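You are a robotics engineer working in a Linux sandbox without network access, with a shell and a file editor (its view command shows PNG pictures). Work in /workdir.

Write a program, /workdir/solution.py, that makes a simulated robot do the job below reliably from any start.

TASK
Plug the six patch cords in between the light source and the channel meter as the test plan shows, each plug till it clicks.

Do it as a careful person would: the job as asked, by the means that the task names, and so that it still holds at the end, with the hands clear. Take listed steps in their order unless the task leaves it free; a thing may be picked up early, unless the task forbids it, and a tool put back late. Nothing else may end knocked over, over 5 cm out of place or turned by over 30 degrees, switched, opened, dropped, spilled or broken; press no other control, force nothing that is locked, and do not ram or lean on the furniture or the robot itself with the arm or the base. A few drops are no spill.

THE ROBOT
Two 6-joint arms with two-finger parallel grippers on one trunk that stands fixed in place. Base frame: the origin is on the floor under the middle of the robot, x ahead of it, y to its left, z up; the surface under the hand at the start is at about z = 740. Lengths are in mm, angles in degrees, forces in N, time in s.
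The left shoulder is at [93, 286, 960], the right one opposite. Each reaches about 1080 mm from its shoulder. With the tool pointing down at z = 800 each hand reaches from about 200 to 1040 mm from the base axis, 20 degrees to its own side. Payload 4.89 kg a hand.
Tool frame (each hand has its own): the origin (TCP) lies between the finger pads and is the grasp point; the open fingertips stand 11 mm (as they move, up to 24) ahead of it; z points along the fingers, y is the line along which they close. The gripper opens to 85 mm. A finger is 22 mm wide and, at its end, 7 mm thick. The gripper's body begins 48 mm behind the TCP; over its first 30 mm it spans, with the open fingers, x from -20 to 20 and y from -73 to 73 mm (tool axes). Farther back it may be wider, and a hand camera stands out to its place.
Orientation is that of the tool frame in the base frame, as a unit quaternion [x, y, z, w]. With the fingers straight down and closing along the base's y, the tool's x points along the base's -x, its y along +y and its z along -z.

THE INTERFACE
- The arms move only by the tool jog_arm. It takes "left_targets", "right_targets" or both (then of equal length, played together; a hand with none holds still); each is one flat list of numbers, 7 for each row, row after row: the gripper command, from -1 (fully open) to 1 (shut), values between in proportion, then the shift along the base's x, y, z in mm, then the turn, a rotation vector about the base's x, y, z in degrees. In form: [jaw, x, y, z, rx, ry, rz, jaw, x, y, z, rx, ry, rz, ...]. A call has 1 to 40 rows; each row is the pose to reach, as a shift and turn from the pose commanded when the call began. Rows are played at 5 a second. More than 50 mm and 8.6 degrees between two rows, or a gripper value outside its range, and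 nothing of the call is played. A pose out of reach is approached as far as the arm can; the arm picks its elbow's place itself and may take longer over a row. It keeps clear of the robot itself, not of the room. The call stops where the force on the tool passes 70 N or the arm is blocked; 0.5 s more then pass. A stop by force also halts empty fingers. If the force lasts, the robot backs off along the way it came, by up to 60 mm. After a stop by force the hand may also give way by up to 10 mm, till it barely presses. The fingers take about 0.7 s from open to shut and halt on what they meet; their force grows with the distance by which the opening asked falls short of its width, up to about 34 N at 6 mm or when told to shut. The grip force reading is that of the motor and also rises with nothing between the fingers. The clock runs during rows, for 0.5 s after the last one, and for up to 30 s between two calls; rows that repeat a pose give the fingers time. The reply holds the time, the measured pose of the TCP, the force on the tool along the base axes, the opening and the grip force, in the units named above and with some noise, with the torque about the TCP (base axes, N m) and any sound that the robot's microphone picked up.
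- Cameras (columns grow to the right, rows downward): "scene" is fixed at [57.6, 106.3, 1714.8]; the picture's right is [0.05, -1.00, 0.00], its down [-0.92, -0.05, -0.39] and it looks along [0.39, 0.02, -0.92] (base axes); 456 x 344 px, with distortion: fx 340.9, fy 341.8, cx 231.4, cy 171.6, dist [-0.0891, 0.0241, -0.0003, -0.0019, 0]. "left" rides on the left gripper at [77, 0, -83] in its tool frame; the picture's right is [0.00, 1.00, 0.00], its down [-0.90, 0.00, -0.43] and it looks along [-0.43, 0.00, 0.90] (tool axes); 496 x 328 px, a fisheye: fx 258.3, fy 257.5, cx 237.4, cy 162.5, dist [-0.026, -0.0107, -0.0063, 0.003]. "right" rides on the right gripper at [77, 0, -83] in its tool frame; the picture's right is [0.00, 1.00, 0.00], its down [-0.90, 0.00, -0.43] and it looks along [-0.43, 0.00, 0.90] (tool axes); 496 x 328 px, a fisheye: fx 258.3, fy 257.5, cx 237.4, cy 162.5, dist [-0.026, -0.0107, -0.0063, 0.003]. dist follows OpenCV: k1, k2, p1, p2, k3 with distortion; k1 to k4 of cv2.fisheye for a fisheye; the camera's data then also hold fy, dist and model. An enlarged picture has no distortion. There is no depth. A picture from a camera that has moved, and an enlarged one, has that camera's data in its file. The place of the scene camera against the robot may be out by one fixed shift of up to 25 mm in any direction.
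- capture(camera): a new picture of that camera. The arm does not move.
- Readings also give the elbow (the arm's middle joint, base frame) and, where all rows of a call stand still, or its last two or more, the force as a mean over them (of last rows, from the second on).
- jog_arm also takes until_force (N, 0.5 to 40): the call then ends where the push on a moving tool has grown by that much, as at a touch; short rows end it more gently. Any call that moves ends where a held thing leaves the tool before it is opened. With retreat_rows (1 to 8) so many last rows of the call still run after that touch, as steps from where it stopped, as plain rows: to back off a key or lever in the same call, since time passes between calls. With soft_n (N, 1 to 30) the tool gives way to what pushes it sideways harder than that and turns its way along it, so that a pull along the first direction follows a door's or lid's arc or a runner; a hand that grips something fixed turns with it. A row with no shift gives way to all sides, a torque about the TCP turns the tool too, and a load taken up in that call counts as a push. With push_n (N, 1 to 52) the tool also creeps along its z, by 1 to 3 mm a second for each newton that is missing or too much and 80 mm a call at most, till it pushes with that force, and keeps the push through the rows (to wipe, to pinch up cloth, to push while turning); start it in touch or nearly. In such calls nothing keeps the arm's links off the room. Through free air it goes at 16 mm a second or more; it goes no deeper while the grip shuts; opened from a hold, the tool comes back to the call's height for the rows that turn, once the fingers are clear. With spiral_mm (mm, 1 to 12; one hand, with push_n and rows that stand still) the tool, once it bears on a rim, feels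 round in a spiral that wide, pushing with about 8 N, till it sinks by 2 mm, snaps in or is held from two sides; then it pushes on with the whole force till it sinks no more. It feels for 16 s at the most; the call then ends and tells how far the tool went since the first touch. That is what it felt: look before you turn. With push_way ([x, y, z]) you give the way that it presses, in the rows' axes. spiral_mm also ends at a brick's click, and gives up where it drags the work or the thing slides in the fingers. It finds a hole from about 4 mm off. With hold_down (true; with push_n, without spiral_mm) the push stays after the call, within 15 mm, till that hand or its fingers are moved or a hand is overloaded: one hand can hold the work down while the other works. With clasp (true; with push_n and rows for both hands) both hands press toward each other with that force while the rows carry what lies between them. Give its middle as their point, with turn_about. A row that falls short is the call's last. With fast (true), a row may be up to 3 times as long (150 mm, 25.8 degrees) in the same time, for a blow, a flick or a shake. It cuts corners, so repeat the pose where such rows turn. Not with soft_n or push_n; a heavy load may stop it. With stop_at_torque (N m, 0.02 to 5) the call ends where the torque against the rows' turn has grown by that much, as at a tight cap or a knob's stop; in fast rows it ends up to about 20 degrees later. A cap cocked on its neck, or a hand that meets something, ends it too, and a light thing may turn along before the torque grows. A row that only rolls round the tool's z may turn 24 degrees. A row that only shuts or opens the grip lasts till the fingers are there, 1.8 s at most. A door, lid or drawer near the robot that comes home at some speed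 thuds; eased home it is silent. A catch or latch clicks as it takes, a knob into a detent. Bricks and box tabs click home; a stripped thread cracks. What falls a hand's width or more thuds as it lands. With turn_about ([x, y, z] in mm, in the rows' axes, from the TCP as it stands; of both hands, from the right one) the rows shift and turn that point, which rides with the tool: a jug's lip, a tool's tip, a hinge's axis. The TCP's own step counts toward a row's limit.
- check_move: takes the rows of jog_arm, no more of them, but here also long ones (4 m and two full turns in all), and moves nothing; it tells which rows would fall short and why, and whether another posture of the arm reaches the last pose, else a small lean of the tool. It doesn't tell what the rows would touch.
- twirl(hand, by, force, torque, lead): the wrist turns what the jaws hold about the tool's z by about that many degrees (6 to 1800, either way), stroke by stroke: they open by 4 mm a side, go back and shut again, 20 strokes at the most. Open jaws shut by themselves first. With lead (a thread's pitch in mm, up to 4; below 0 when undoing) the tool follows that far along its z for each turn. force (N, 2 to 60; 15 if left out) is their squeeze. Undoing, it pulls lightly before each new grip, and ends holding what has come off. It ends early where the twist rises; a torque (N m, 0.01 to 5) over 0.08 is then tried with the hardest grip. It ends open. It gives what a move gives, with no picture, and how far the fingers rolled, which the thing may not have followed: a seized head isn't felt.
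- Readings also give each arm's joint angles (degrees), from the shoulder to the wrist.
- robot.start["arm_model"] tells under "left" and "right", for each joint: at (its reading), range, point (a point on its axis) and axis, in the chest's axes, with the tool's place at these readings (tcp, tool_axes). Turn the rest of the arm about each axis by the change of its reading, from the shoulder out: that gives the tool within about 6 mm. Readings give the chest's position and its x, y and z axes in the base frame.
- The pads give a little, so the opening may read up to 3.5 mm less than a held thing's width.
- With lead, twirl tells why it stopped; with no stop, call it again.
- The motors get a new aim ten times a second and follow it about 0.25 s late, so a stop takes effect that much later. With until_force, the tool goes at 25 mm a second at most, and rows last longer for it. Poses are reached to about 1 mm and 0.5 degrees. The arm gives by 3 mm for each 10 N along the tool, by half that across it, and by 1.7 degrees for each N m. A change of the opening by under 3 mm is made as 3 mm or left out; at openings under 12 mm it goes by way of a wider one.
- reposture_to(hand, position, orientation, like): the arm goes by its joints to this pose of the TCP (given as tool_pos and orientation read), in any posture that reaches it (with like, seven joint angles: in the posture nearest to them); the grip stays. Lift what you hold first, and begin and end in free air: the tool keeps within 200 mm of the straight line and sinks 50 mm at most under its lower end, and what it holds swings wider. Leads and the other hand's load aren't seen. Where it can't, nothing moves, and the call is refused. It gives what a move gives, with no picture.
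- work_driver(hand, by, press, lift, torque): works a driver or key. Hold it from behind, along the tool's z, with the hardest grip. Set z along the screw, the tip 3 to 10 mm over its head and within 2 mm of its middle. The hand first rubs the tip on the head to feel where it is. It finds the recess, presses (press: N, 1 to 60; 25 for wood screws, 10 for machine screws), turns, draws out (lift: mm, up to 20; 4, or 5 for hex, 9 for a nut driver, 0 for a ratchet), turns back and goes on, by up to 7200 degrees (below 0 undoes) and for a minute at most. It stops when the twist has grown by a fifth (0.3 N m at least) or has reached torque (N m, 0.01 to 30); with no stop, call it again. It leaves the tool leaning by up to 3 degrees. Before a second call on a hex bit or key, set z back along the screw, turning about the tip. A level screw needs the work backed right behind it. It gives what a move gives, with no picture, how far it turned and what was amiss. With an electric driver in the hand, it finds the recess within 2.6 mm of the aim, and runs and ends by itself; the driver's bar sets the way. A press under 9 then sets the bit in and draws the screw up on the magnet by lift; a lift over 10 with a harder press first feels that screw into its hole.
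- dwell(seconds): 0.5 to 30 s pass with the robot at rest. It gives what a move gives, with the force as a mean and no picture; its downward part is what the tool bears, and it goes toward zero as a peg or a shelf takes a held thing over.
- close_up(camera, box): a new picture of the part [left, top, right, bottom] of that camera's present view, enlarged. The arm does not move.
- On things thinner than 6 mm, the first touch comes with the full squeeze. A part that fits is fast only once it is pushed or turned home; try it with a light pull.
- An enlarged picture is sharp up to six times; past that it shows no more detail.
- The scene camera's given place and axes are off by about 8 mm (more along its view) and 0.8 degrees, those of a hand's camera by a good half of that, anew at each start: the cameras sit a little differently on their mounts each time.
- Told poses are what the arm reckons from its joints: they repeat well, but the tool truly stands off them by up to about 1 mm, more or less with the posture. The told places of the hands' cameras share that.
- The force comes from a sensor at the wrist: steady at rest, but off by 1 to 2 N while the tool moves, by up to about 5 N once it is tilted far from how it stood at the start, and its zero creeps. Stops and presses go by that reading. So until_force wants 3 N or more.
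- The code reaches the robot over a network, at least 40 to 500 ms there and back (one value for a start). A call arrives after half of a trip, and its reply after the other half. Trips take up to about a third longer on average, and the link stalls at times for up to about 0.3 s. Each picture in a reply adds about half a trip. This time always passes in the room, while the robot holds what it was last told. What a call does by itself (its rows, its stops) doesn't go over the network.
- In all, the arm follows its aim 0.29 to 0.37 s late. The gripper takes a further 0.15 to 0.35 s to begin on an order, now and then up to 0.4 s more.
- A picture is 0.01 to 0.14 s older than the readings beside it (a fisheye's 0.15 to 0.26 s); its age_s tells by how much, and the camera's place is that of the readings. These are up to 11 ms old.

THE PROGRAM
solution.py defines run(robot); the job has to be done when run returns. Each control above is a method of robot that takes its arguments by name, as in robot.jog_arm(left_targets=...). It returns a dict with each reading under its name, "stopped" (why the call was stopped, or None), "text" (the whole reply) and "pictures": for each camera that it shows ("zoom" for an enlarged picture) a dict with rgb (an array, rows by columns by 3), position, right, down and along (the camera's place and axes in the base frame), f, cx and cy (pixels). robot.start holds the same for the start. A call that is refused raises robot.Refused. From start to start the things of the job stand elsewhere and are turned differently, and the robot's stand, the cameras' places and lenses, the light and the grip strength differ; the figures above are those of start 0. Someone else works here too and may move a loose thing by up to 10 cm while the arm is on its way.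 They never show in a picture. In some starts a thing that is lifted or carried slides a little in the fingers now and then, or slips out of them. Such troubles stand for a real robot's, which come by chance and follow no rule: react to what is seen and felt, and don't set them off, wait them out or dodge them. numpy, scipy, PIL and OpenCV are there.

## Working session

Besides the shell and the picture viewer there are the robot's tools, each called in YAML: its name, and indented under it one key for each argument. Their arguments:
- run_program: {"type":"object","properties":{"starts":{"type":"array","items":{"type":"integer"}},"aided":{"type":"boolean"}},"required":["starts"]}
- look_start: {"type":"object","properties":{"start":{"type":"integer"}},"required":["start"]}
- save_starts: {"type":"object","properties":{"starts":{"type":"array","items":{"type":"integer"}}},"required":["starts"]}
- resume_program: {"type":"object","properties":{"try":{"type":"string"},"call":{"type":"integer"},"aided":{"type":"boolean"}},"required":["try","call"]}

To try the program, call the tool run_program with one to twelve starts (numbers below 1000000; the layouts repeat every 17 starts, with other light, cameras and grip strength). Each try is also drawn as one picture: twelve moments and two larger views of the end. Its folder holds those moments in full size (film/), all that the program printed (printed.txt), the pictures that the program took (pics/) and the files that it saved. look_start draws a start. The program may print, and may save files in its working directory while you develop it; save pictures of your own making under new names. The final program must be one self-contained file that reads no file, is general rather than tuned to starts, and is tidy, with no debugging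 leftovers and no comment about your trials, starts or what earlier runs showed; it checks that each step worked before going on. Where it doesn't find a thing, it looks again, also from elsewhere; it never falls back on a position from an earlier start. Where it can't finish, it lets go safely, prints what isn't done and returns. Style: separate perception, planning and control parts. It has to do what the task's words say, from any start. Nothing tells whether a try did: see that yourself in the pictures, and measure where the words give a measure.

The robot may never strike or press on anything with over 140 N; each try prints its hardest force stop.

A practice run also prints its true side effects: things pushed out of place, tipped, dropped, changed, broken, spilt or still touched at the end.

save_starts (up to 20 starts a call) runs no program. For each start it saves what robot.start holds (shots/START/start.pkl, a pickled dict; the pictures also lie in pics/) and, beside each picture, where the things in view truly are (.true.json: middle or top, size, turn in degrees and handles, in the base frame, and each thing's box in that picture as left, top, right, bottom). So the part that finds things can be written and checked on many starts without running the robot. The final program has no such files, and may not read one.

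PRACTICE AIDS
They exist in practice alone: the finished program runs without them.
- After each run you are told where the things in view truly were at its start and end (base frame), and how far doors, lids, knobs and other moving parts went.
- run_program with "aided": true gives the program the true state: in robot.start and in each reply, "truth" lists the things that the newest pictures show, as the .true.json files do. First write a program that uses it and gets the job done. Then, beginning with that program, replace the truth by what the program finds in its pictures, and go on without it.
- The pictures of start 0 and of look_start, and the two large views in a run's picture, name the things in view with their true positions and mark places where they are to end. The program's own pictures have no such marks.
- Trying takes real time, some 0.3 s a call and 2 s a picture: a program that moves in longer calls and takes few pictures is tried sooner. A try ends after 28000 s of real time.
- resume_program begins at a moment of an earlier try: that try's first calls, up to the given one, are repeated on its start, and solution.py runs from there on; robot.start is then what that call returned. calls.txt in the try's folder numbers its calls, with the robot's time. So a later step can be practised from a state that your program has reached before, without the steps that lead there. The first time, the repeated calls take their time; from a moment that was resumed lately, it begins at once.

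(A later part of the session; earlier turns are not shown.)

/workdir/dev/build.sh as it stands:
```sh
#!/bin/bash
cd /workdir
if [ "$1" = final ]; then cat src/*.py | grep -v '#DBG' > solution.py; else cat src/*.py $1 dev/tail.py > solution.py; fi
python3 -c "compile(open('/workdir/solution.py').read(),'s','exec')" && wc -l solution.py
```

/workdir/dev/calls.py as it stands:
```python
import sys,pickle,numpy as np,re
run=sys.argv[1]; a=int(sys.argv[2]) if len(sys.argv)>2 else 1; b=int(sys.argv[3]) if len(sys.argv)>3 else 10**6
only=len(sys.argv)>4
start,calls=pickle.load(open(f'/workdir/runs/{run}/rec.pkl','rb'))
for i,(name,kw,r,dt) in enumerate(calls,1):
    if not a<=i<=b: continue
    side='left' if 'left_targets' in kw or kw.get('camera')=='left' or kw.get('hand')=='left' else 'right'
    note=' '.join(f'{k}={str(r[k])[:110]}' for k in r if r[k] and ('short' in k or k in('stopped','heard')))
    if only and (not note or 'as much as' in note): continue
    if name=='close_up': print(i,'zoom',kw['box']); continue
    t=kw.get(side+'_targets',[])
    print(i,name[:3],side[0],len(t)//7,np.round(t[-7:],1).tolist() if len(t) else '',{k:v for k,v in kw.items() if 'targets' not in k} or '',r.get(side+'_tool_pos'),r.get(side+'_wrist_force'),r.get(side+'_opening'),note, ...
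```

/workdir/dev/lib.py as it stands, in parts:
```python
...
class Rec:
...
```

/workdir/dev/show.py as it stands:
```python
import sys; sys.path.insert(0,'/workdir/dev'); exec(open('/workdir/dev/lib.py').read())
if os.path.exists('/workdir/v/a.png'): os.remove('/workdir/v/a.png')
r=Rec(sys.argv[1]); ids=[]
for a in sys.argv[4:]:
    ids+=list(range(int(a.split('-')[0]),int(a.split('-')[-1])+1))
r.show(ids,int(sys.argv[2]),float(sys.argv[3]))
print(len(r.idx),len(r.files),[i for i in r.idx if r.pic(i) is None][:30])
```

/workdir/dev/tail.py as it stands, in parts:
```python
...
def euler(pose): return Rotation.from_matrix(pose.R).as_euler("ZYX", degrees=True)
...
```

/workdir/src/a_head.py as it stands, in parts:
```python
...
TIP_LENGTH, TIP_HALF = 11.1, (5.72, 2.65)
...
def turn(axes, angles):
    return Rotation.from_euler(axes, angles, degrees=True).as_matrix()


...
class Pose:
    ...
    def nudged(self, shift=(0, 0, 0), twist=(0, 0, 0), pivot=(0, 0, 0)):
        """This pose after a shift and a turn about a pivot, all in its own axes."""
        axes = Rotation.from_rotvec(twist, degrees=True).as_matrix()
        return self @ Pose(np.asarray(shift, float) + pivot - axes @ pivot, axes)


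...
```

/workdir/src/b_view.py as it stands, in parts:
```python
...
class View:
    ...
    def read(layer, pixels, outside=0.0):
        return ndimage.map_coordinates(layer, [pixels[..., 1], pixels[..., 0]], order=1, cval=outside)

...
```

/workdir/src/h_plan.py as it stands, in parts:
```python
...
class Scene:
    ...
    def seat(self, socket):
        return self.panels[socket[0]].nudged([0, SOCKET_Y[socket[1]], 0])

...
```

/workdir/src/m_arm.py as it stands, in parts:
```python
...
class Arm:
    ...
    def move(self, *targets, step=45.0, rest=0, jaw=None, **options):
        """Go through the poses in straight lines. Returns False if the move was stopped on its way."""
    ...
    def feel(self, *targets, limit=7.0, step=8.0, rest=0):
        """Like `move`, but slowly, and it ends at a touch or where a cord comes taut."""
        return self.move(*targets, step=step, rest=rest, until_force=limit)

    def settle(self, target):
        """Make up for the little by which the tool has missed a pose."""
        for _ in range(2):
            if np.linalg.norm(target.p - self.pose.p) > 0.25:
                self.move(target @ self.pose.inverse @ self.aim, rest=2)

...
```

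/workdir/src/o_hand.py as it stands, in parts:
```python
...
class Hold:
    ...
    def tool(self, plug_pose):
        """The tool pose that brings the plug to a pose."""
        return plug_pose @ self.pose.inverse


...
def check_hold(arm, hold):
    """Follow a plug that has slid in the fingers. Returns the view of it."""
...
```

```bash
cd /workdir && cat > dev/t9.py <<'E'
import sys; sys.path.insert(0,'/workdir/dev')
def dbg(*a): pass
exec(open('/workdir/dev/lib.py').read())
for run in sys.argv[1:]:
    r=Rec(run); print('##',run)
    cur=None
    for l in r.log:
        w=l.split()
        if len(w)<2: continue
        if w[1]=='=====': name=w[2][:3]+w[3][1]+w[4][0]
        if w[1] in('start','push','enter','spiral'):
            i=int(w[0]); nm,kw,rep,dt=r.calls[i-1]; side='left' if 'left_targets' in kw else 'right'
            F=np.array(rep.get(side+'_mean force',rep[side+'_wrist_force'])); M=np.array(rep[side+'_ft_torque'])*1000
            v=[float(a) for a in re.findall(r'-?\d+\.\d+',l)]
            R=Rotation.from_quat(rep[side+'_orientation']).as_matrix()
            if w[1]=='start':
                if cur: print(cur)
                F0,M0,R0=F,M,R; yaw=np.degrees(np.arctan2(-R[1,0],-R[0,0])); S=turn('z',yaw); cur=f'{i} {name} {side[0]} y{v[1]:.1f} z{v[2]:.1f} e{np.array(v[3:6])}|'
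                last=[]
            elif w[1]=='spiral': cur+=' SP'
            elif w[1]=='push':
                f=(F-F0)@S; m=(M-M0)@S; arm=np.array([5.7+16+5,0,-21.2]); mt=m-np.cross(arm,f)
                e=Rotation.from_matrix(S.T@R@R0.T@S).as_rotvec(degrees=True)
                s=f' [{v[0]:.1f} f{f[0]:.0f},{f[1]:.1f},{f[2]:.1f} m{mt[0]:.0f},{mt[1]:.0f},{mt[2]:.0f} e{e[1]:.1f},{e[2]:.1f}]'+('*' if 'snap' in l else '')
                last.append(s); cur=cur.split('|')[0]+'|'+(' SP' if ' SP' in cur else '')+''.join(last[-3:])
    print(cur)
E
python3 dev/t9.py 011_start0 011_start22 011_start26
```

```text
## 011_start0
56 aqu00 l y-0.2 z0.0 e[-0.19  0.44  0.4 ]| [-1.4 f-9,-0.7,2.0 m35,34,28 e0.5,0.0] [-1.3 f-10,-0.7,2.2 m37,91,39 e0.5,0.0] [0.6 f-9,-1.1,2.2 m114,133,58 e0.5,0.0]*
91 gre04 l y0.4 z-0.2 e[0.19 0.19 0.03]| [-3.2 f-12,0.5,2.1 m-99,25,-44 e0.2,-0.2] [-1.8 f-14,0.6,2.8 m-50,-44,-5 e0.2,-0.2] [-1.0 f-11,0.2,1.2 m-61,59,-5 e0.3,-0.2]*
129 gre11 l y0.2 z0.1 e[0.16 0.16 0.08]| [-2.7 f-9,-1.0,1.1 m85,75,27 e-0.0,-0.0] [-1.7 f-9,-1.0,0.8 m106,58,38 e-0.0,-0.0] [-0.5 f-9,-1.1,0.7 m108,5,38 e-0.0,-0.0]*
185 aqu12 l y-0.5 z0.5 e[-0.17 -0.03  0.23]| [-3.7 f-15,0.1,1.9 m1,-73,26 e0.9,-0.2] [-1.1 f-13,-0.2,0.9 m16,5,25 e0.7,-0.2] [-0.3 f-12,0.4,1.2 m4,47,30 e0.8,-0.2]*
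220 blu05 l y-0.1 z-0.1 e[-0.14 -0.1   0.02]| [-4.5 f-18,0.6,3.4 m-12,-224,14 e1.1,0.5] [-2.0 f-16,0.4,2.6 m-9,-276,-1 e0.9,0.5] [-0.7 f-11,-0.2,0.1 m5,-169,16 e1.0,0.5]*
258 blu14 l y-0.4 z-0.2 e[ 0.16  0.01 -0.02]| [-3.8 f-13,0.1,2.5 m9,81,-14 e0.9,-0.1] [-3.7 f-16,0.5,3.1 m19,85,-14 e1.2,-0.2] [-3.7 f-18,0.7,3.5 m15,89,-18 e1.3,-0.1]
298 ora02 l y-0.4 z-0.3 e[-0.09  0.23 -0.06]| [-4.2 f-14,-0.1,3.2 m34,4,33 e0.6,-0.1] [-1.5 f-13,-0.2,1.3 m56,-86,36 e0.6,-0.1] [-1.0 f-11,-0.5,0.1 m82,-51,63 e0.6,-0.1]*
338 yel10 l y-0.5 z0.3 e[-0.12 -0.06 -0.1 ]| [-3.7 f-12,0.9,2.1 m238,-104,77 e0.7,0.2] [-1.4 f-11,0.7,1.6 m200,-34,71 e0.7,0.3] [0.0 f-9,-1.4,-0.9 m81,5,16 e0.7,0.0]*
392 vio15 r y-0.4 z-0.3 e[-0.1   0.01  0.22]| [-4.6 f-11,0.4,2.3 m-123,-23,-10 e0.8,0.4] [-2.7 f-10,-0.7,1.8 m-38,-80,-22 e0.7,0.1] [-1.6 f-9,1.5,1.6 m-120,86,-31 e0.7,0.4]*
448 ora13 l y-0.8 z0.4 e[ 0.21 -0.01 -0.25]| [-2.0 f-11,-0.4,1.3 m45,-51,51 e0.5,-0.0] [-1.9 f-11,-0.9,-0.1 m53,27,45 e0.7,-0.1] [0.0 f-10,1.5,0.9 m44,-46,30 e0.5,0.0]*
483 vio03 l y-0.1 z0.1 e[ 0.35 -0.1  -0.31]| [-1.7 f-10,0.5,1.7 m-99,-6,-13 e0.6,-0.0] [-1.6 f-12,0.8,2.5 m-94,4,-21 e0.7,-0.0] [0.0 f-10,0.5,-0.1 m-88,-50,-12 e0.8,-0.0]*
525 yel01 l y0.1 z0.6 e[ 0.12  0.15 -0.23]| [-4.1 f-10,-0.4,1.1 m72,36,11 e0.2,-0.1] [-2.2 f-9,-0.4,0.6 m94,126,12 e0.1,-0.1] [-0.8 f-9,-0.4,0.9 m72,80,21 e0.1,-0.1]*
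## 011_start22
54 aqu00 l y-0.0 z0.1 e[-0.22  0.04  0.03]| [-2.5 f-9,-0.3,2.5 m27,-14,7 e0.6,-0.0] [-1.0 f-9,-0.5,-0.5 m72,-103,23 e0.7,-0.0] [0.6 f-9,-0.7,-1.1 m117,-27,49 e0.7,-0.0]*
89 gre04 l y-0.1 z-0.2 e[ 0.08  0.02 -0.05]| [-2.6 f-9,0.0,1.2 m-28,-51,-21 e0.5,-0.1] [-1.9 f-9,1.0,1.3 m-29,-58,-6 e0.5,-0.1] [-0.4 f-9,0.1,1.0 m1,-13,-13 e0.5,-0.1]*
125 gre11 l y0.1 z-0.3 e[-0.25  0.   -0.27]| SP [-3.2 f-13,2.3,1.7 m183,-46,38 e2.1,0.2] [-1.1 f-13,1.2,1.1 m70,-5,17 e2.0,0.2] [-0.9 f-11,0.6,0.9 m122,-58,43 e2.0,0.1]*
163 blu05 l y0.4 z-0.0 e[ 0.4  -0.22 -0.41]| [-1.7 f-12,1.0,2.2 m-25,16,-5 e0.7,-0.1] [-1.7 f-12,0.6,0.4 m-8,-21,-7 e0.9,-0.1] [1.0 f-10,-0.6,-0.5 m-31,22,-14 e0.7,-0.2]*
201 aqu12 l y-0.3 z0.3 e[-0.23 -0.19 -0.19]| [-3.8 f-15,1.6,1.3 m23,-42,18 e0.8,-0.1] [-3.2 f-15,-0.2,-0.6 m35,-17,15 e1.0,-0.2] [-3.1 f-19,2.1,2.2 m14,-26,13 e1.0,-0.1]
239 ora02 l y0.2 z-0.2 e[-0.04  0.24 -0.13]| [-1.8 f-12,1.0,1.8 m20,-108,-17 e0.6,-0.0] [-1.7 f-14,0.1,2.4 m10,-60,-23 e0.6,-0.0] [0.5 f-12,0.2,0.2 m-2,-90,-26 e0.6,-0.0]*
279 yel10 l y0.1 z0.0 e[ 0.19 -0.   -0.06]| [-4.1 f-15,2.1,2.6 m2,-75,-16 e1.0,-0.4] [-1.0 f-12,0.3,1.4 m41,-64,-9 e0.8,-0.6] [-0.7 f-12,-0.4,0.0 m19,-24,-20 e1.0,-0.7]*
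318 yel01 l y-0.2 z-0.2 e[ 0.42 -0.14  0.08]| [-4.1 f-11,-0.7,2.9 m108,-7,48 e0.6,-0.1] [-3.6 f-12,-0.7,3.2 m68,-19,38 e0.6,-0.1] [-0.4 f-9,-0.1,0.3 m66,-7,34 e0.6,0.0]*
354 vio15 l y-0.0 z0.2 e[ 0.12 -0.11  0.31]| SP [-3.5 f-15,2.7,2.2 m-117,-148,38 e3.2,2.4] [-3.4 f-17,1.3,2.3 m-128,-180,95 e3.3,2.4] [-3.2 f-21,2.4,2.8 m-96,-187,67 e3.5,2.4]
393 vio15 r y-0.2 z-0.1 e[ 0.07  0.46 -0.28]| [-3.9 f-16,0.2,3.2 m5,125,6 e1.0,0.2] [-1.2 f-13,-0.3,2.5 m-22,-8,-2 e0.8,0.1] [-0.3 f-11,0.8,0.6 m-2,67,-2 e0.9,0.2]*
431 vio03 r y-1.1 z-0.0 e[-0.22  0.02 -0.13]| [-0.4 f-9,-0.2,0.6 m19,58,26 e0.6,0.3] [-0.3 f-10,0.6,0.7 m22,16,25 e0.7,0.4] [1.2 f-11,0.0,0.9 m34,-2,-10 e0.7,0.3]*
497 ora13 l y-0.7 z-0.0 e[0.02 0.1  0.16]| [-3.8 f-13,-0.1,1.6 m3,-15,-18 e0.7,-0.2] [-2.8 f-14,1.7,2.0 m3,-10,4 e0.7,-0.0] [0.1 f-10,-0.2,1.5 m13,-40,-4 e0.5,-0.3]*
## 011_start26
55 vio03 r y0.3 z0.4 e[0.27 0.33 0.16]| [-2.7 f-11,-1.6,-0.5 m11,25,3 e0.6,0.1] [-2.5 f-15,-2.4,1.6 m-11,50,-6 e0.7,0.1] [0.6 f-12,-0.6,0.6 m17,-89,-3 e0.5,0.2]*
108 aqu12 l y0.5 z-0.1 e[0.35 0.01 0.11]| [-3.7 f-12,-0.5,0.9 m-26,-43,-17 e0.7,-0.1] [-1.2 f-10,-0.0,0.2 m-23,-47,1 e0.6,-0.1] [-0.3 f-9,0.0,0.2 m-62,-59,-31 e0.6,-0.1]*
142 blu05 l y0.4 z0.2 e[-0.14 -0.05  0.21]| [-3.2 f-10,-0.5,0.8 m-57,-50,-27 e0.6,-0.1] [-1.1 f-9,0.4,1.0 m-26,-45,10 e0.5,-0.1] [-0.4 f-10,-1.2,-0.9 m-62,-14,-19 e0.6,-0.4]*
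179 gre11 l y-0.3 z-0.6 e[-0.09  0.14 -0.03]| [-3.1 f-10,0.2,1.9 m-15,-64,4 e-0.0,-0.0] [-0.8 f-10,0.6,2.0 m-48,-109,-36 e-0.0,-0.0] [-0.3 f-10,0.0,2.2 m-18,-79,-11 e-0.0,-0.0]*
216 ora02 l y-0.2 z0.4 e[-0.21  0.15  0.08]| [-2.6 f-9,0.2,0.8 m9,-14,5 e0.1,0.0] [-2.6 f-9,0.3,-1.0 m9,18,3 e0.4,0.0] [-0.5 f-10,0.4,0.6 m4,-49,-1 e0.1,0.0]*
281 gre04 l y0.4 z0.3 e[ 0.41 -0.01 -0.11]| [-2.9 f-11,0.1,1.4 m65,59,47 e0.4,-0.2] [-2.2 f-13,-0.5,0.7 m60,70,63 e0.6,-0.2] [0.6 f-10,-0.1,-0.9 m21,27,3 e0.4,-0.2]*
321 yel10 l y-0.1 z0.7 e[ 0.1  -0.02 -0.05]| [-3.7 f-15,0.2,1.8 m47,-170,16 e0.7,-0.2] [-3.7 f-17,0.0,0.4 m49,-146,9 e1.1,-0.2] [0.2 f-12,-0.3,0.6 m46,-147,17 e0.6,-0.2]*
360 yel01 l y-0.1 z-0.5 e[ 0.06 -0.01 -0.08]| SP [-4.7 f-13,0.6,2.3 m-178,-37,55 e2.3,-0.8] [-4.7 f-17,0.8,3.2 m-81,-27,9 e2.5,-0.9] [-4.6 f-21,1.0,3.9 m-1,19,55 e2.7,-0.8]
415 vio15 l y-0.0 z-0.0 e[ 0.11  0.09 -0.03]| SP [-2.5 f-11,1.8,1.8 m81,24,-27 e3.0,-1.7] [-2.5 f-15,2.0,2.3 m76,65,-33 e3.2,-1.8] [-2.4 f-18,2.0,2.8 m72,47,-53 e3.4,-1.9]
454 yel01 l y0.6 z-0.6 e[-0.02  0.01  0.53]| SP [-4.5 f-12,0.8,2.1 m-83,-55,-20 e1.6,-0.4] [-4.5 f-17,1.3,2.9 m-124,-58,5 e1.8,-0.3] [-4.4 f-19,-0.3,3.1 m-128,-67,-21 e2.0,-0.4]
512 ora13 l y-0.4 z0.3 e[0.09 0.19 0.2 ]| SP
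566 aqu00 r y0.4 z0.6 e[ 0.11  0.16 -0.01]| [-3.4 f-17,-1.2,1.4 m-29,22,-28 e1.3,0.2] [-2.5 f-18,-0.8,1.2 m-36,33,-29 e1.4,0.2] [-1.7 f-19,-1.1,1.4 m32,46,-20 e1.4,0.2]
704 aqu00 l y-0.2 z0.4 e[-0.04  0.01 -0.01]| [-2.8 f-13,-0.4,1.1 m-30,-86,10 e1.0,-0.1] [-2.5 f-15,0.8,2.6 m-36,-177,28 e0.9,0.0] [-2.4 f-18,-0.2,1.3 m-34,-227,25 e1.3,-0.1]
771 blu14 l y1.1 z-0.1 e[ 0.12 -0.04 -0.14]| SP [-3.8 f-14,1.7,1.6 m79,-187,86 e3.2,1.6] [-3.9 f-15,0.1,1.8 m85,-157,87 e3.3,1.4] [-3.8 f-18,0.8,2.3 m56,-167,98 e3.4,1.4]
834 yel01 l y0.6 z-0.1 e[-0.22  0.05  0.15]| [-3.2 f-14,0.5,0.4 m51,-66,26 e0.5,0.0] [-3.1 f-18,0.9,3.3 m33,-55,15 e0.5,0.0] [-3.0 f-20,0.4,2.4 m45,-60,29 e0.7,0.0]
876 blu14 l y0.2 z0.3 e[ 0.07 -0.04 -0.1 ]| SP [-5.3 f-14,5.1,14.2 m-29,-14,34 e1.2,0.2] [-5.4 f-17,4.4,13.2 m-63,-11,13 e1.6,0.1] [-5.0 f-20,4.5,13.1 m-41,-18,11 e1.8,-0.0]
1024 aqu00 r y0.3 z0.2 e[-0.32  0.28 -0.12]| SP [-4.8 f-14,-3.5,2.1 m65,26,45 e2.1,-0.4] [-4.2 f-15,-2.1,2.1 m65,40,56 e2.1,-0.3] [-3.6 f-18,-2.5,2.1 m42,10,46 e2.3,-0.3]
1261 blu14 r y-0.3 z-0.1 e[-0.34  0.04 -0.01]| SP [-6.5 f-11,-0.9,1.9 m70,-79,65 e1.0,-0.5] [-6.5 f-15,-1.3,2.6 m10,-87,54 e1.2,-0.5] [-6.0 f-18,-1.7,3.1 m13,-74,65 e1.5,-0.5]
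1346 blu14 r y-0.0 z-0.2 e[-0.07  0.13  0.21]| [-3.1 f-15,0.4,0.9 m45,-8,29 e0.7,0.1] [-3.2 f-18,0.6,0.9 m28,-17,14 e0.9,0.0] [-3.0 f-22,0.1,1.3 m23,-46,6 e1.1,0.0]
1415 vio15 r y-0.1 z0.2 e[0.26 0.3  0.31]| [-4.1 f-13,-0.2,2.8 m-12,-2,-5 e1.0,-0.0] [-3.9 f-14,-0.3,3.0 m-3,10,-1 e1.1,-0.0] [-0.5 f-12,-0.6,2.0 m44,23,27 e0.9,-0.0]*
```

```bash
cd /workdir && python3 dev/show.py 011_start0 4 0.62 42 359 361 414 416 506 551 586 614 638 640 429
```

```text
186 186 []
```

View /workdir/v/a.png

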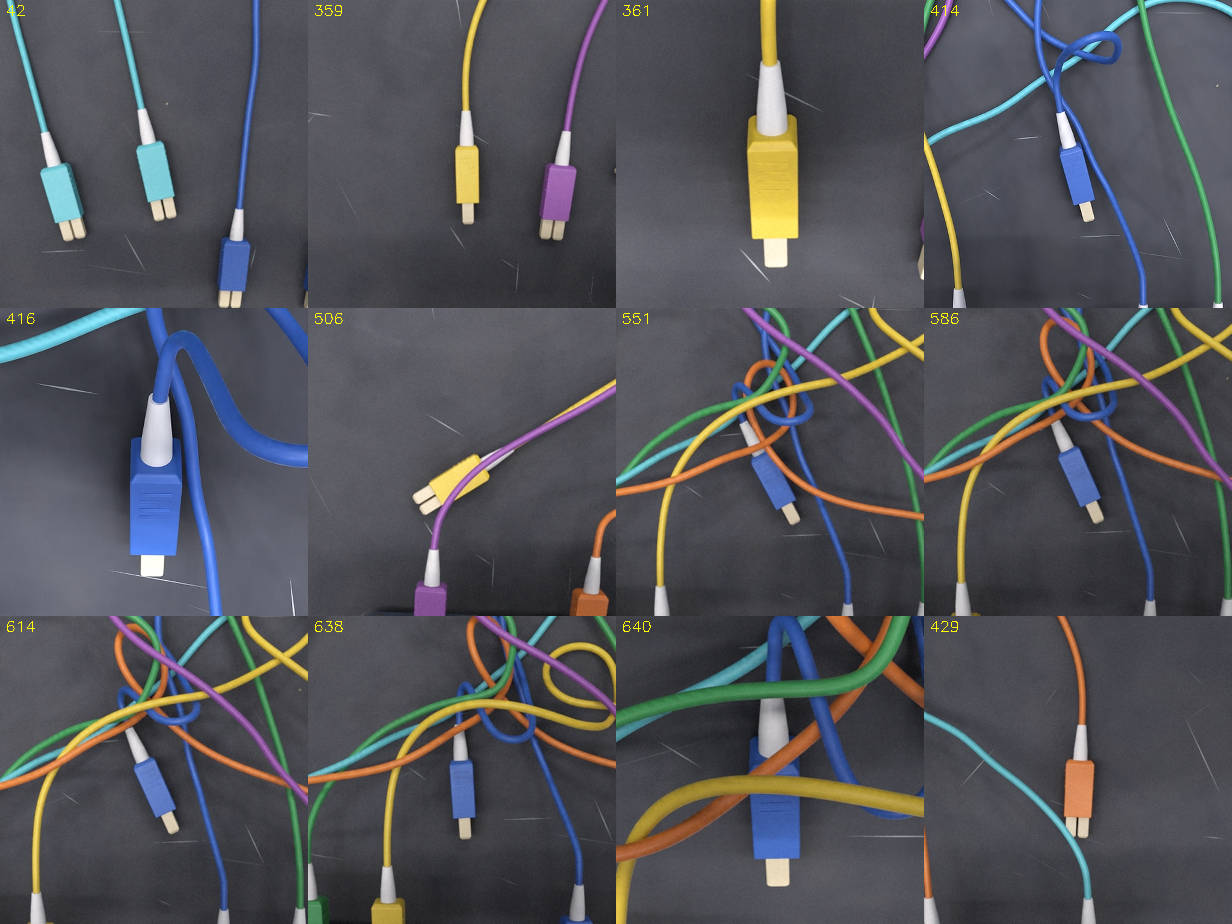

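```bash
cd /workdir && python3 dev/calls.py 011_start22 451 474 | cut -c1-150 | grep -v 'che ' ; python3 dev/calls.py 011_start22 534 553 | cut -c1-190| grep -v 'che '; python3 dev/show.py 011_start22 4 0.62 104 180 298 412 449 454 456 464 537 539 547 557
```

```text
451 zoom [143, 7, 335, 198]
453 jog r 12 [0.5, 43.2, 369.3, -273.0, 0.0, 0.0, 0.0]  [553.4, 181.0, 895.2] [-0.2, 0.0, 0.4] 21.6  2s
454 zoom [165, 33, 313, 173]
455 jog r 6 [0.5, -46.2, -0.5, -69.2, 1.5, -20.5, 8.4]  [507.1, 180.6, 826.8] [-0.1, 0.2, -0.5] 21.6  1s
456 zoom [198, 81, 280, 187]
457 jog r 3 [1.0, 0.0, 0.0, 0.0, 0.0, 0.0, 0.0]  [507.2, 180.6, 826.9] [-0.1, 0.2, -0.6] 0.0  1s
458 jog r 3 [1.0, 18.5, -0.1, 0.9, -0.1, 0.9, -0.1] {'until_force': 7.0} [525.7, 180.4, 827.7] [-0.2, 0.0, -0.6] 0.0  1s
459 jog r 6 [1.0, 0.0, 0.0, -47.6, 0.0, 0.0, 0.0] {'until_force': 7.0} [526.0, 180.6, 780.1] [-0.2, -0.1, -0.4] 0.0  6s
460 jog r 3 [1.0, -18.2, 0.4, 0.0, -0.0, 0.0, 0.0] {'until_force': 7.0} [507.6, 181.0, 780.1] [0.3, 0.4, -0.8] 0.0  7s
461 jog r 3 [0.5, 0.0, 0.0, 0.0, 0.0, 0.0, 0.0]  [507.5, 181.1, 779.9] [0.3, 0.3, -0.9] 21.9  8s
462 jog r 1 [0.5, 0.0, 0.0, 0.0, 0.0, 0.0, 0.0] {'until_force': 7.0} [507.5, 181.1, 779.9] [0.3, 0.1, -0.9] 21.9  5s
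463 jog r 6 [0.5, 0.0, 0.0, -11.5, -0.0, 0.0, -0.0] {'until_force': 7.0} [507.7, 181.4, 768.3] [0.1, 0.1, -0.6] 21.9  11s
464 jog r 3 [1.0, 0.0, 0.0, 0.0, 0.0, 0.0, 0.0]  [507.7, 181.5, 768.3] [0.0, 0.2, -0.6] 13.5  8s
465 zoom [200, 146, 282, 270]
466 jog r 3 [0.5, 0.0, 0.0, 0.0, 0.0, 0.0, 0.0]  [507.7, 181.4, 768.3] [0.1, 0.1, -0.7] 22.4  7s
467 jog r 4 [0.5, -4.8, -0.7, 25.0, 0.0, 0.0, 0.0] {'until_force': 10.0} [502.9, 180.4, 793.3] [0.0, 0.4, -1.0] 22.4  8s
468 jog r 2 [0.5, 0.0, 0.0, 45.0, 0.0, 0.0, 0.0]  [502.6, 180.3, 838.6] [0.2, 0.2, -1.0] 22.4  6s
469 jog r 10 [-1.0, 7.6, 131.6, 330.3, -1.4, 19.5, -8.2]  [508.6, 280.3, 1101.7] [0.2, 0.1, 0.1] 84.8  2s
470 zoom [146, 0, 367, 219]
471 jog r 7 [-1.0, 1.7, -218.7, 67.2, -0.4, 4.8, -1.9]  [510.3, 61.4, 1168.7] [0.0, 0.4, 0.5] 84.8  2s
472 zoom [143, 8, 335, 198]
473 jog r 7 [-1.0, 0.0, -250.0, 0.0, 0.0, 0.0, 0.0]  [509.3, -189.2, 1168.5] [-0.2, 0.3, 0.5] 84.8  2s
474 zoom [143, 8, 335, 198]
534 zoom [141, 7, 333, 197]
536 jog l 12 [0.5, 44.8, 370.4, -273.0, 0.0, 0.0, 0.0]  [561.7, 180.3, 891.1] [-1.1, -0.5, -0.4] 22.4  2s
537 zoom [165, 32, 313, 171]
538 jog l 6 [0.5, -52.6, -2.5, -64.0, 2.2, -20.5, 11.9]  [508.8, 177.9, 827.0] [-0.4, 0.3, 0.1] 22.4  1s
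539 zoom [200, 90, 282, 191]
540 jog l 4 [0.5, -26.2, -5.5, -0.9, -0.0, 0.0, 0.1] {'until_force': 7.0} [483.1, 172.2, 826.0] [-0.2, 0.4, -0.3] 22.4  1s
541 jog l 7 [0.5, 0.0, 0.0, -55.5, 0.0, -0.0, -0.0] {'until_force': 7.0} [482.6, 172.4, 770.6] [-0.1, 0.1, 0.2] 22.4  3s
542 jog l 6 [0.5, 44.0, 9.4, 0.0, 0.0, 0.0, 0.0] {'until_force': 7.0} [526.6, 181.6, 770.3] [-1.7, -1.0, -1.0] 21.9  11s
543 jog l 3 [0.5, -17.6, -3.8, 0.0, 0.0, 0.0, 0.0] {'until_force': 7.0} [509.4, 177.6, 770.7] [-0.4, 0.2, -0.5] 22.4  10s
544 jog l 4 [0.5, 0.0, 0.0, -3.6, 0.0, 0.0, 0.0] {'until_force': 7.0} [509.3, 177.8, 766.8] [-0.8, 0.2, -0.3] 22.4  3s
545 jog l 3 [1.0, 0.0, 0.0, 0.0, 0.0, 0.0, 0.0]  [509.3, 177.8, 766.9] [-1.1, -0.1, -0.1] 13.5  3s
546 zoom [197, 155, 279, 271]
547 jog l 40 [1.0, 46.9, -303.5, 105.7, -0.0, 0.6, -17.1] {'until_force': 7.0} [518.4, 58.0, 872.1] [-0.7, 0.4, -0.5] 13.5 stopped=stopped in row 22 (left hand): the force on the tool change
548 jog l 1 [1.0, 0.0, 0.0, 0.0, 0.0, 0.0, 0.0] {'until_force': 18.0} [518.2, 58.0, 872.1] [-1.0, 0.3, -0.5] 13.5  5s
549 jog l 31 [1.0, -68.5, 203.1, -80.5, 0.1, 0.1, -5.0] {'until_force': 7.0} [449.6, 260.9, 792.2] [-0.8, 0.7, 0.2] 13.5  69s
550 jog l 9 [1.0, 0.0, 0.0, -25.0, 0.0, 0.0, 0.0] {'until_force': 4.0} [449.5, 260.9, 767.2] [-0.4, 0.8, 0.7] 13.5  9s
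551 jog l 3 [0.5, 0.0, 0.0, 0.0, 0.0, 0.0, 0.0]  [449.5, 260.9, 767.2] [-0.4, 0.7, 0.5] 22.4  4s
552 jog l 4 [0.5, -5.0, 0.0, 25.0, 0.0, 0.0, 0.0] {'until_force': 10.0} [444.4, 260.7, 791.9] [-0.1, 0.7, -0.5] 22.4  4s
553 jog l 2 [0.5, 0.0, 0.0, 45.0, 0.0, 0.0, 0.0]  [444.5, 261.3, 837.2] [-0.5, 0.5, -0.9] 22.4  1s
217 217 []
```

View /workdir/v/a.png

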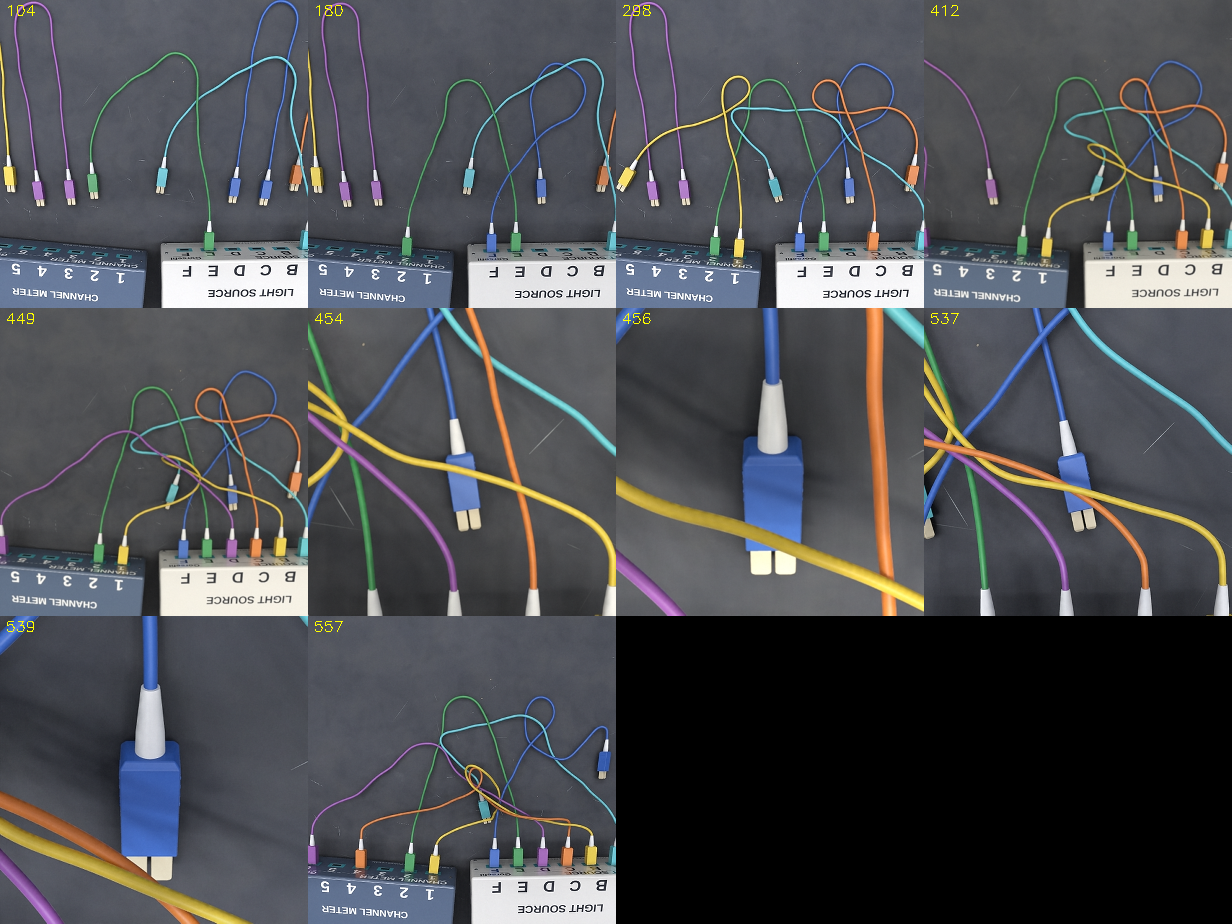

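```bash
cd /workdir && cat > dev/x1.py <<'E'
class Done(Exception): pass
def push_in(arm, hold, seat):
    def at(gap, y=0, z=0, tw=(0, 0, 0)):
        return hold.tool(seat.nudged([-gap, y, z], tw, [TIP_LENGTH - 4, 0, 0]))
    rel = lambda: seat.inverse @ arm.pose @ hold.pose
    trials = [dict(tw=(0, p, 0)) for p in (0, -1, 1, -2, 2, -3, 0, -1, 1, -2)]
    trials += [dict(tw=(0, -1, w)) for w in (-1.5, 1.5)] + [dict(tw=(r, -1, 0)) for r in (-2, 2)]
    trials += [dict(tw=(0, -1, 0), z=z) for z in (-0.5, 0.5)] + [dict(tw=(0, -1, 0), y=z) for z in (-0.5, 0.5)]
    trials += [dict(tw=(0, p, 0), d=d) for p in (1, 2) for d in ((0, 1, 0), (0, 0, 1), (1.5, 0, 0))]
    for t in trials:
        d = np.array(t.pop("d", (0, 0, 0)), float); tw = np.array(t.pop("tw"), float)
        arm.move(at(13, tw=tw, **t), step=4, rest=2); arm.settle(at(13, tw=tw, **t))
        off = arm.aim @ at(13, tw=tw, **t).inverse
        idle = arm.force; s = rel()
        arm.feel(off @ at(7, tw=tw, **t), limit=6.5, step=0.8, rest=1)
        if -rel().p[0] > 9.3:
            dbg("trial", tw, t, d, "start", s([11, 0, 0])[1:], "RIM", rel().p); continue
        out = []
        for lo, hi in ((6.2, 0.9), (0.2, -1.8)):
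            gaps = np.arange(lo, hi - 0.01, -0.4)
            arm.move(*[off @ at(g, tw=tw + d * [0, 1, 1, 0, -1, -1][k % 6], **t) for k, g in enumerate(gaps)], off @ at(hi, tw=tw, **t), rest=2)
            out += [rel().p, (arm.force - idle) @ seat.R]
        dbg("trial", tw, t, d, "start", s([11, 0, 0])[1:], *out, euler(rel()), arm.sounds)
        if "snap" in arm.sounds:
            arm.move(off @ at(0, tw=tw, **t), rest=1)
            for g in np.arange(1, 12, 1.0):
                arm.move(off @ at(g, tw=tw, **t), rest=2); dbg("   pull", g, rel().p, (arm.force - idle) @ seat.R, arm.sounds)
                if "pop" in arm.sounds: break
            arm.sounds = ""
        arm.move(off @ at(13, tw=tw, **t), step=2, rest=1)
    check_hold(arm, hold)
    raise Done()
E
dev/build.sh dev/x1.py
```

```text
1565 solution.py
```

run_program:
  starts: [0,22,26,5,12]
  aided: true

```text
start 0: the program ran to its end; ended at 366 s after 204 calls; force stops 0; side effects: ft teal cord a is still touched; picture: runs/012_start0/film.png
truly, at the start (base frame, mm): orange patch cord middle [318.0, 304.0, 742.0]; orange plug middle [455.0, 322.0, 745.0], turned -93.0 degrees; orange plug middle [452.0, 274.0, 745.0], turned -93.0 degrees; blue patch cord middle [347.0, 202.0, 742.0]; blue plug middle [484.0, 220.0, 745.0], turned -93.0 degrees; blue plug middle [481.0, 172.0, 745.0], turned -93.0 degrees; teal patch cord middle [306.0, 76.0, 742.0]; teal plug middle [433.0, 129.0, 745.0], turned -77.0 degrees; teal plug middle [444.0, 82.0, 745.0], turned -77.0 degrees; green patch cord middle [315.0, -65.0, 742.0]; green plug middle [421.0, 22.0, 745.0], turned -67.0 degrees; green plug middle [446.0, -20.0, 745.0], turned -62.0 degrees; purple patch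 cord middle [329.0, -77.0, 743.0]; purple plug middle [467.0, -68.0, 745.0], turned -98.0 degrees; purple plug middle [461.0, -117.0, 745.0], turned -95.0 degrees; yellow patch cord middle [333.0, -243.0, 742.0]
truly, at the end (base frame, mm): orange patch cord middle [318.0, 304.0, 742.0]; orange plug middle [455.0, 322.0, 745.0], turned -93.0 degrees; orange plug middle [452.0, 274.0, 745.0], turned -93.0 degrees; blue patch cord middle [347.0, 202.0, 742.0]; blue plug middle [484.0, 220.0, 745.0], turned -93.0 degrees; blue plug middle [481.0, 172.0, 745.0], turned -93.0 degrees; teal patch cord middle [357.0, 192.0, 754.0]; teal plug middle [513.0, 277.0, 787.0], turned -90.0 degrees; teal plug middle [444.0, 83.0, 745.0], turned -80.0 degrees; green patch cord middle [315.0, -65.0, 742.0]; green plug middle [421.0, 22.0, 745.0], turned -67.0 degrees; green plug middle [446.0, -20.0, 745.0], turned -62.0 degrees; purple patch cord middle [329.0, -77.0, 743.0]; purple plug middle [467.0, -68.0, 745.0], turned -98.0 degrees; purple plug middle [461.0, -117.0, 745.0], turned -95.0 degrees; yellow patch cord middle [333.0, -243.0, 742.0]
ugged) == len(self.scene.plan) or not self.advance():
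                                                              ~~~~~~~~~~~~^^
  File "solution.py", line 1404, in advance
    self.connect(plug, socket)
    ~~~~~~~~~~~~^^^^^^^^^^^^^^
  File "solution.py", line 1431, in connect
    self.press_home(socket)
    ~~~~~~~~~~~~~~~^^^^^^^^
  File "solution.py", line 1436, in press_home
    require(push_in(arm, self.hold, scene.seat(socket)), "the plug did not click")
            ~~~~~~~^^^^^^^^^^^^^^^^^^^^^^^^^^^^^^^^^^^^
  File "solution.py", line 1534, in push_in
    raise Done()
<run_path>.Done

real 536 s, in calls 530 s

start 22: the program ran to its end; ended at 565 s after 249 calls; force stops 0; side effects: ft teal cord a is still touched; picture: runs/012_start22/film.png
truly, at the start (base frame, mm): orange patch cord middle [361.0, 307.0, 742.0]; orange plug middle [498.0, 322.0, 745.0], turned -94.0 degrees; orange plug middle [495.0, 274.0, 745.0], turned -94.0 degrees; blue patch cord middle [380.0, 217.0, 742.0]; blue plug middle [517.0, 231.0, 745.0], turned -94.0 degrees; blue plug middle [514.0, 183.0, 745.0], turned -94.0 degrees; teal patch cord middle [368.0, 115.0, 742.0]; teal plug middle [506.0, 121.0, 745.0], turned -98.0 degrees; teal plug middle [499.0, 73.0, 745.0], turned -98.0 degrees; green patch cord middle [371.0, -13.0, 742.0]; green plug middle [506.0, 17.0, 745.0], turned -88.0 degrees; green plug middle [508.0, -31.0, 745.0], turned -88.0 degrees; purple patch cord middle [383.0, -96.0, 742.0]; purple plug middle [517.0, -67.0, 745.0], turned -88.0 degrees; purple plug middle [519.0, -115.0, 745.0], turned -88.0 degrees; yellow patch cord middle [361.0, -173.0, 742.0]
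truly, at the end (base frame, mm): orange patch cord middle [361.0, 307.0, 742.0]; orange plug middle [498.0, 322.0, 745.0], turned -94.0 degrees; orange plug middle [495.0, 274.0, 745.0], turned -94.0 degrees; blue patch cord middle [380.0, 217.0, 742.0]; blue plug middle [517.0, 231.0, 745.0], turned -94.0 degrees; blue plug middle [514.0, 183.0, 745.0], turned -94.0 degrees; teal patch cord middle [416.0, 205.0, 752.0]; teal plug middle [571.0, 286.0, 786.0], turned -89.0 degrees; teal plug middle [500.0, 73.0, 745.0], turned -100.0 degrees; green patch cord middle [371.0, -13.0, 742.0]; green plug middle [506.0, 17.0, 745.0], turned -88.0 degrees; green plug middle [508.0, -31.0, 745.0], turned -88.0 degrees; purple patch cord middle [383.0, -96.0, 742.0]; purple plug middle [517.0, -67.0, 745.0], turned -88.0 degrees; purple plug middle [519.0, -115.0, 745.0], turned -88.0 degrees; yellow patch cord middle [361.0, -173.0, 742.0]
ugged) == len(self.scene.plan) or not self.advance():
                                                              ~~~~~~~~~~~~^^
  File "solution.py", line 1404, in advance
    self.connect(plug, socket)
    ~~~~~~~~~~~~^^^^^^^^^^^^^^
  File "solution.py", line 1431, in connect
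    self.press_home(socket)
    ~~~~~~~~~~~~~~~^^^^^^^^
  File "solution.py", line 1436, in press_home
    require(push_in(arm, self.hold, scene.seat(socket)), "the plug did not click")
            ~~~~~~~^^^^^^^^^^^^^^^^^^^^^^^^^^^^^^^^^^^^
  File "solution.py", line 1534, in push_in
    raise Done()
<run_path>.Done

real 780 s, in calls 775 s

start 26: the program ran to its end; ended at 536 s after 247 calls; force stops 0; side effects: ft blue cord a is still touched; picture: runs/012_start26/film.png
truly, at the start (base frame, mm): orange patch cord middle [463.0, 320.0, 742.0]; orange plug middle [599.0, 344.0, 745.0], turned -90.0 degrees; orange plug middle [598.0, 296.0, 745.0], turned -90.0 degrees; blue patch cord middle [353.0, 189.0, 742.0]; blue plug middle [482.0, 236.0, 745.0], turned -80.0 degrees; blue plug middle [491.0, 189.0, 745.0], turned -80.0 degrees; teal patch cord middle [356.0, 57.0, 742.0]; teal plug middle [493.0, 74.0, 745.0], turned -93.0 degrees; teal plug middle [491.0, 26.0, 745.0], turned -93.0 degrees; green patch cord middle [323.0, -12.0, 742.0]; green plug middle [461.0, -10.0, 745.0], turned -99.0 degrees; green plug middle [453.0, -58.0, 745.0], turned -99.0 degrees; purple patch cord middle [297.0, -172.0, 743.0]; purple plug middle [420.0, -114.0, 745.0], turned -70.0 degrees; purple plug middle [430.0, -154.0, 745.0], turned -93.0 degrees; yellow patch cord middle [326.0, -212.0, 742.0]
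truly, at the end (base frame, mm): orange patch cord middle [463.0, 320.0, 742.0]; orange plug middle [599.0, 344.0, 745.0], turned -90.0 degrees; orange plug middle [598.0, 296.0, 745.0], turned -90.0 degrees; blue patch cord middle [388.0, 88.0, 752.0]; blue plug middle [519.0, 50.0, 786.0], turned -88.0 degrees; blue plug middle [491.0, 188.0, 745.0], turned -66.0 degrees; teal patch cord middle [356.0, 57.0, 742.0]; teal plug middle [493.0, 74.0, 745.0], turned -93.0 degrees; teal plug middle [491.0, 26.0, 745.0], turned -93.0 degrees; green patch cord middle [323.0, -12.0, 742.0]; green plug middle [461.0, -10.0, 745.0], turned -99.0 degrees; green plug middle [453.0, -58.0, 745.0], turned -99.0 degrees; purple patch cord middle [297.0, -172.0, 743.0]; purple plug middle [420.0, -114.0, 745.0], turned -70.0 degrees; purple plug middle [430.0, -154.0, 745.0], turned -93.0 degrees; yellow patch cord middle [326.0, -212.0, 742.0]
ugged) == len(self.scene.plan) or not self.advance():
                                                              ~~~~~~~~~~~~^^
  File "solution.py", line 1404, in advance
    self.connect(plug, socket)
    ~~~~~~~~~~~~^^^^^^^^^^^^^^
  File "solution.py", line 1431, in connect
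    self.press_home(socket)
    ~~~~~~~~~~~~~~~^^^^^^^^
  File "solution.py", line 1436, in press_home
    require(push_in(arm, self.hold, scene.seat(socket)), "the plug did not click")
            ~~~~~~~^^^^^^^^^^^^^^^^^^^^^^^^^^^^^^^^^^^^
  File "solution.py", line 1534, in push_in
    raise Done()
<run_path>.Done

real 748 s, in calls 742 s

start 5: the program ran to its end; ended at 283 s after 185 calls; force stops 0; side effects: ft teal cord a is still touched; picture: runs/012_start5/film.png
truly, at the start (base frame, mm): orange patch cord middle [361.0, 307.0, 742.0]; orange plug middle [498.0, 322.0, 745.0], turned -94.0 degrees; orange plug middle [495.0, 274.0, 745.0], turned -94.0 degrees; blue patch cord middle [380.0, 217.0, 742.0]; blue plug middle [517.0, 231.0, 745.0], turned -94.0 degrees; blue plug middle [514.0, 183.0, 745.0], turned -94.0 degrees; teal patch cord middle [368.0, 115.0, 742.0]; teal plug middle [506.0, 121.0, 745.0], turned -98.0 degrees; teal plug middle [499.0, 73.0, 745.0], turned -98.0 degrees; green patch cord middle [371.0, -13.0, 742.0]; green plug middle [506.0, 17.0, 745.0], turned -88.0 degrees; green plug middle [508.0, -31.0, 745.0], turned -88.0 degrees; purple patch cord middle [383.0, -96.0, 742.0]; purple plug middle [517.0, -67.0, 745.0], turned -88.0 degrees; purple plug middle [519.0, -115.0, 745.0], turned -88.0 degrees; yellow patch cord middle [361.0, -173.0, 742.0]
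truly, at the end (base frame, mm): orange patch cord middle [361.0, 307.0, 742.0]; orange plug middle [498.0, 322.0, 745.0], turned -94.0 degrees; orange plug middle [495.0, 274.0, 745.0], turned -94.0 degrees; blue patch cord middle [380.0, 217.0, 742.0]; blue plug middle [517.0, 231.0, 745.0], turned -94.0 degrees; blue plug middle [514.0, 183.0, 745.0], turned -94.0 degrees; teal patch cord middle [415.0, 203.0, 753.0]; teal plug middle [572.0, 285.0, 786.0], turned -90.0 degrees; teal plug middle [499.0, 73.0, 745.0], turned -99.0 degrees; green patch cord middle [371.0, -13.0, 742.0]; green plug middle [506.0, 17.0, 745.0], turned -88.0 degrees; green plug middle [508.0, -31.0, 745.0], turned -88.0 degrees; purple patch cord middle [383.0, -96.0, 742.0]; purple plug middle [517.0, -67.0, 745.0], turned -88.0 degrees; purple plug middle [519.0, -115.0, 745.0], turned -88.0 degrees; yellow patch cord middle [361.0, -173.0, 742.0]
ugged) == len(self.scene.plan) or not self.advance():
                                                              ~~~~~~~~~~~~^^
  File "solution.py", line 1404, in advance
    self.connect(plug, socket)
    ~~~~~~~~~~~~^^^^^^^^^^^^^^
  File "solution.py", line 1431, in connect
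    self.press_home(socket)
    ~~~~~~~~~~~~~~~^^^^^^^^
  File "solution.py", line 1436, in press_home
    require(push_in(arm, self.hold, scene.seat(socket)), "the plug did not click")
            ~~~~~~~^^^^^^^^^^^^^^^^^^^^^^^^^^^^^^^^^^^^
  File "solution.py", line 1534, in push_in
    raise Done()
<run_path>.Done

real 402 s, in calls 398 s

start 12: the program ran to its end; ended at 366 s after 203 calls; force stops 0; side effects: ft teal cord a is still touched; picture: runs/012_start12/film.png
truly, at the start (base frame, mm): orange patch cord middle [446.0, 254.0, 742.0]; orange plug middle [581.0, 282.0, 745.0], turned -88.0 degrees; orange plug middle [582.0, 234.0, 745.0], turned -88.0 degrees; blue patch cord middle [399.0, 92.0, 743.0]; blue plug middle [518.0, 165.0, 745.0], turned -68.0 degrees; blue plug middle [533.0, 120.0, 745.0], turned -71.0 degrees; teal patch cord middle [450.0, 53.0, 742.0]; teal plug middle [587.0, 71.0, 745.0], turned -92.0 degrees; teal plug middle [585.0, 23.0, 745.0], turned -93.0 degrees; green patch cord middle [386.0, -6.0, 743.0]; green plug middle [516.0, -11.0, 745.0], turned -97.0 degrees; green plug middle [516.0, -57.0, 745.0], turned -123.0 degrees; purple patch cord middle [424.0, -53.0, 743.0]; purple plug middle [542.0, -99.0, 745.0], turned -105.0 degrees; purple plug middle [534.0, -144.0, 745.0], turned -119.0 degrees; yellow patch cord middle [385.0, -224.0, 742.0]
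truly, at the end (base frame, mm): orange patch cord middle [446.0, 254.0, 742.0]; orange plug middle [581.0, 282.0, 745.0], turned -88.0 degrees; orange plug middle [582.0, 234.0, 745.0], turned -88.0 degrees; blue patch cord middle [399.0, 109.0, 742.0]; blue plug middle [518.0, 165.0, 745.0], turned -67.0 degrees; blue plug middle [533.0, 126.0, 745.0], turned -95.0 degrees; teal patch cord middle [480.0, 140.0, 751.0]; teal plug middle [624.0, 230.0, 785.0], turned -90.0 degrees; teal plug middle [585.0, 23.0, 745.0], turned -95.0 degrees; green patch cord middle [386.0, -6.0, 743.0]; green plug middle [516.0, -11.0, 745.0], turned -97.0 degrees; green plug middle [516.0, -57.0, 745.0], turned -123.0 degrees; purple patch cord middle [424.0, -53.0, 743.0]; purple plug middle [542.0, -99.0, 745.0], turned -105.0 degrees; purple plug middle [534.0, -144.0, 745.0], turned -119.0 degrees; yellow patch cord middle [385.0, -224.0, 742.0]
ugged) == len(self.scene.plan) or not self.advance():
                                                              ~~~~~~~~~~~~^^
  File "solution.py", line 1404, in advance
    self.connect(plug, socket)
    ~~~~~~~~~~~~^^^^^^^^^^^^^^
  File "solution.py", line 1431, in connect
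    self.press_home(socket)
    ~~~~~~~~~~~~~~~^^^^^^^^
  File "solution.py", line 1436, in press_home
    require(push_in(arm, self.hold, scene.seat(socket)), "the plug did not click")
            ~~~~~~~^^^^^^^^^^^^^^^^^^^^^^^^^^^^^^^^^^^^
  File "solution.py", line 1534, in push_in
    raise Done()
<run_path>.Done

real 540 s, in calls 534 s
```

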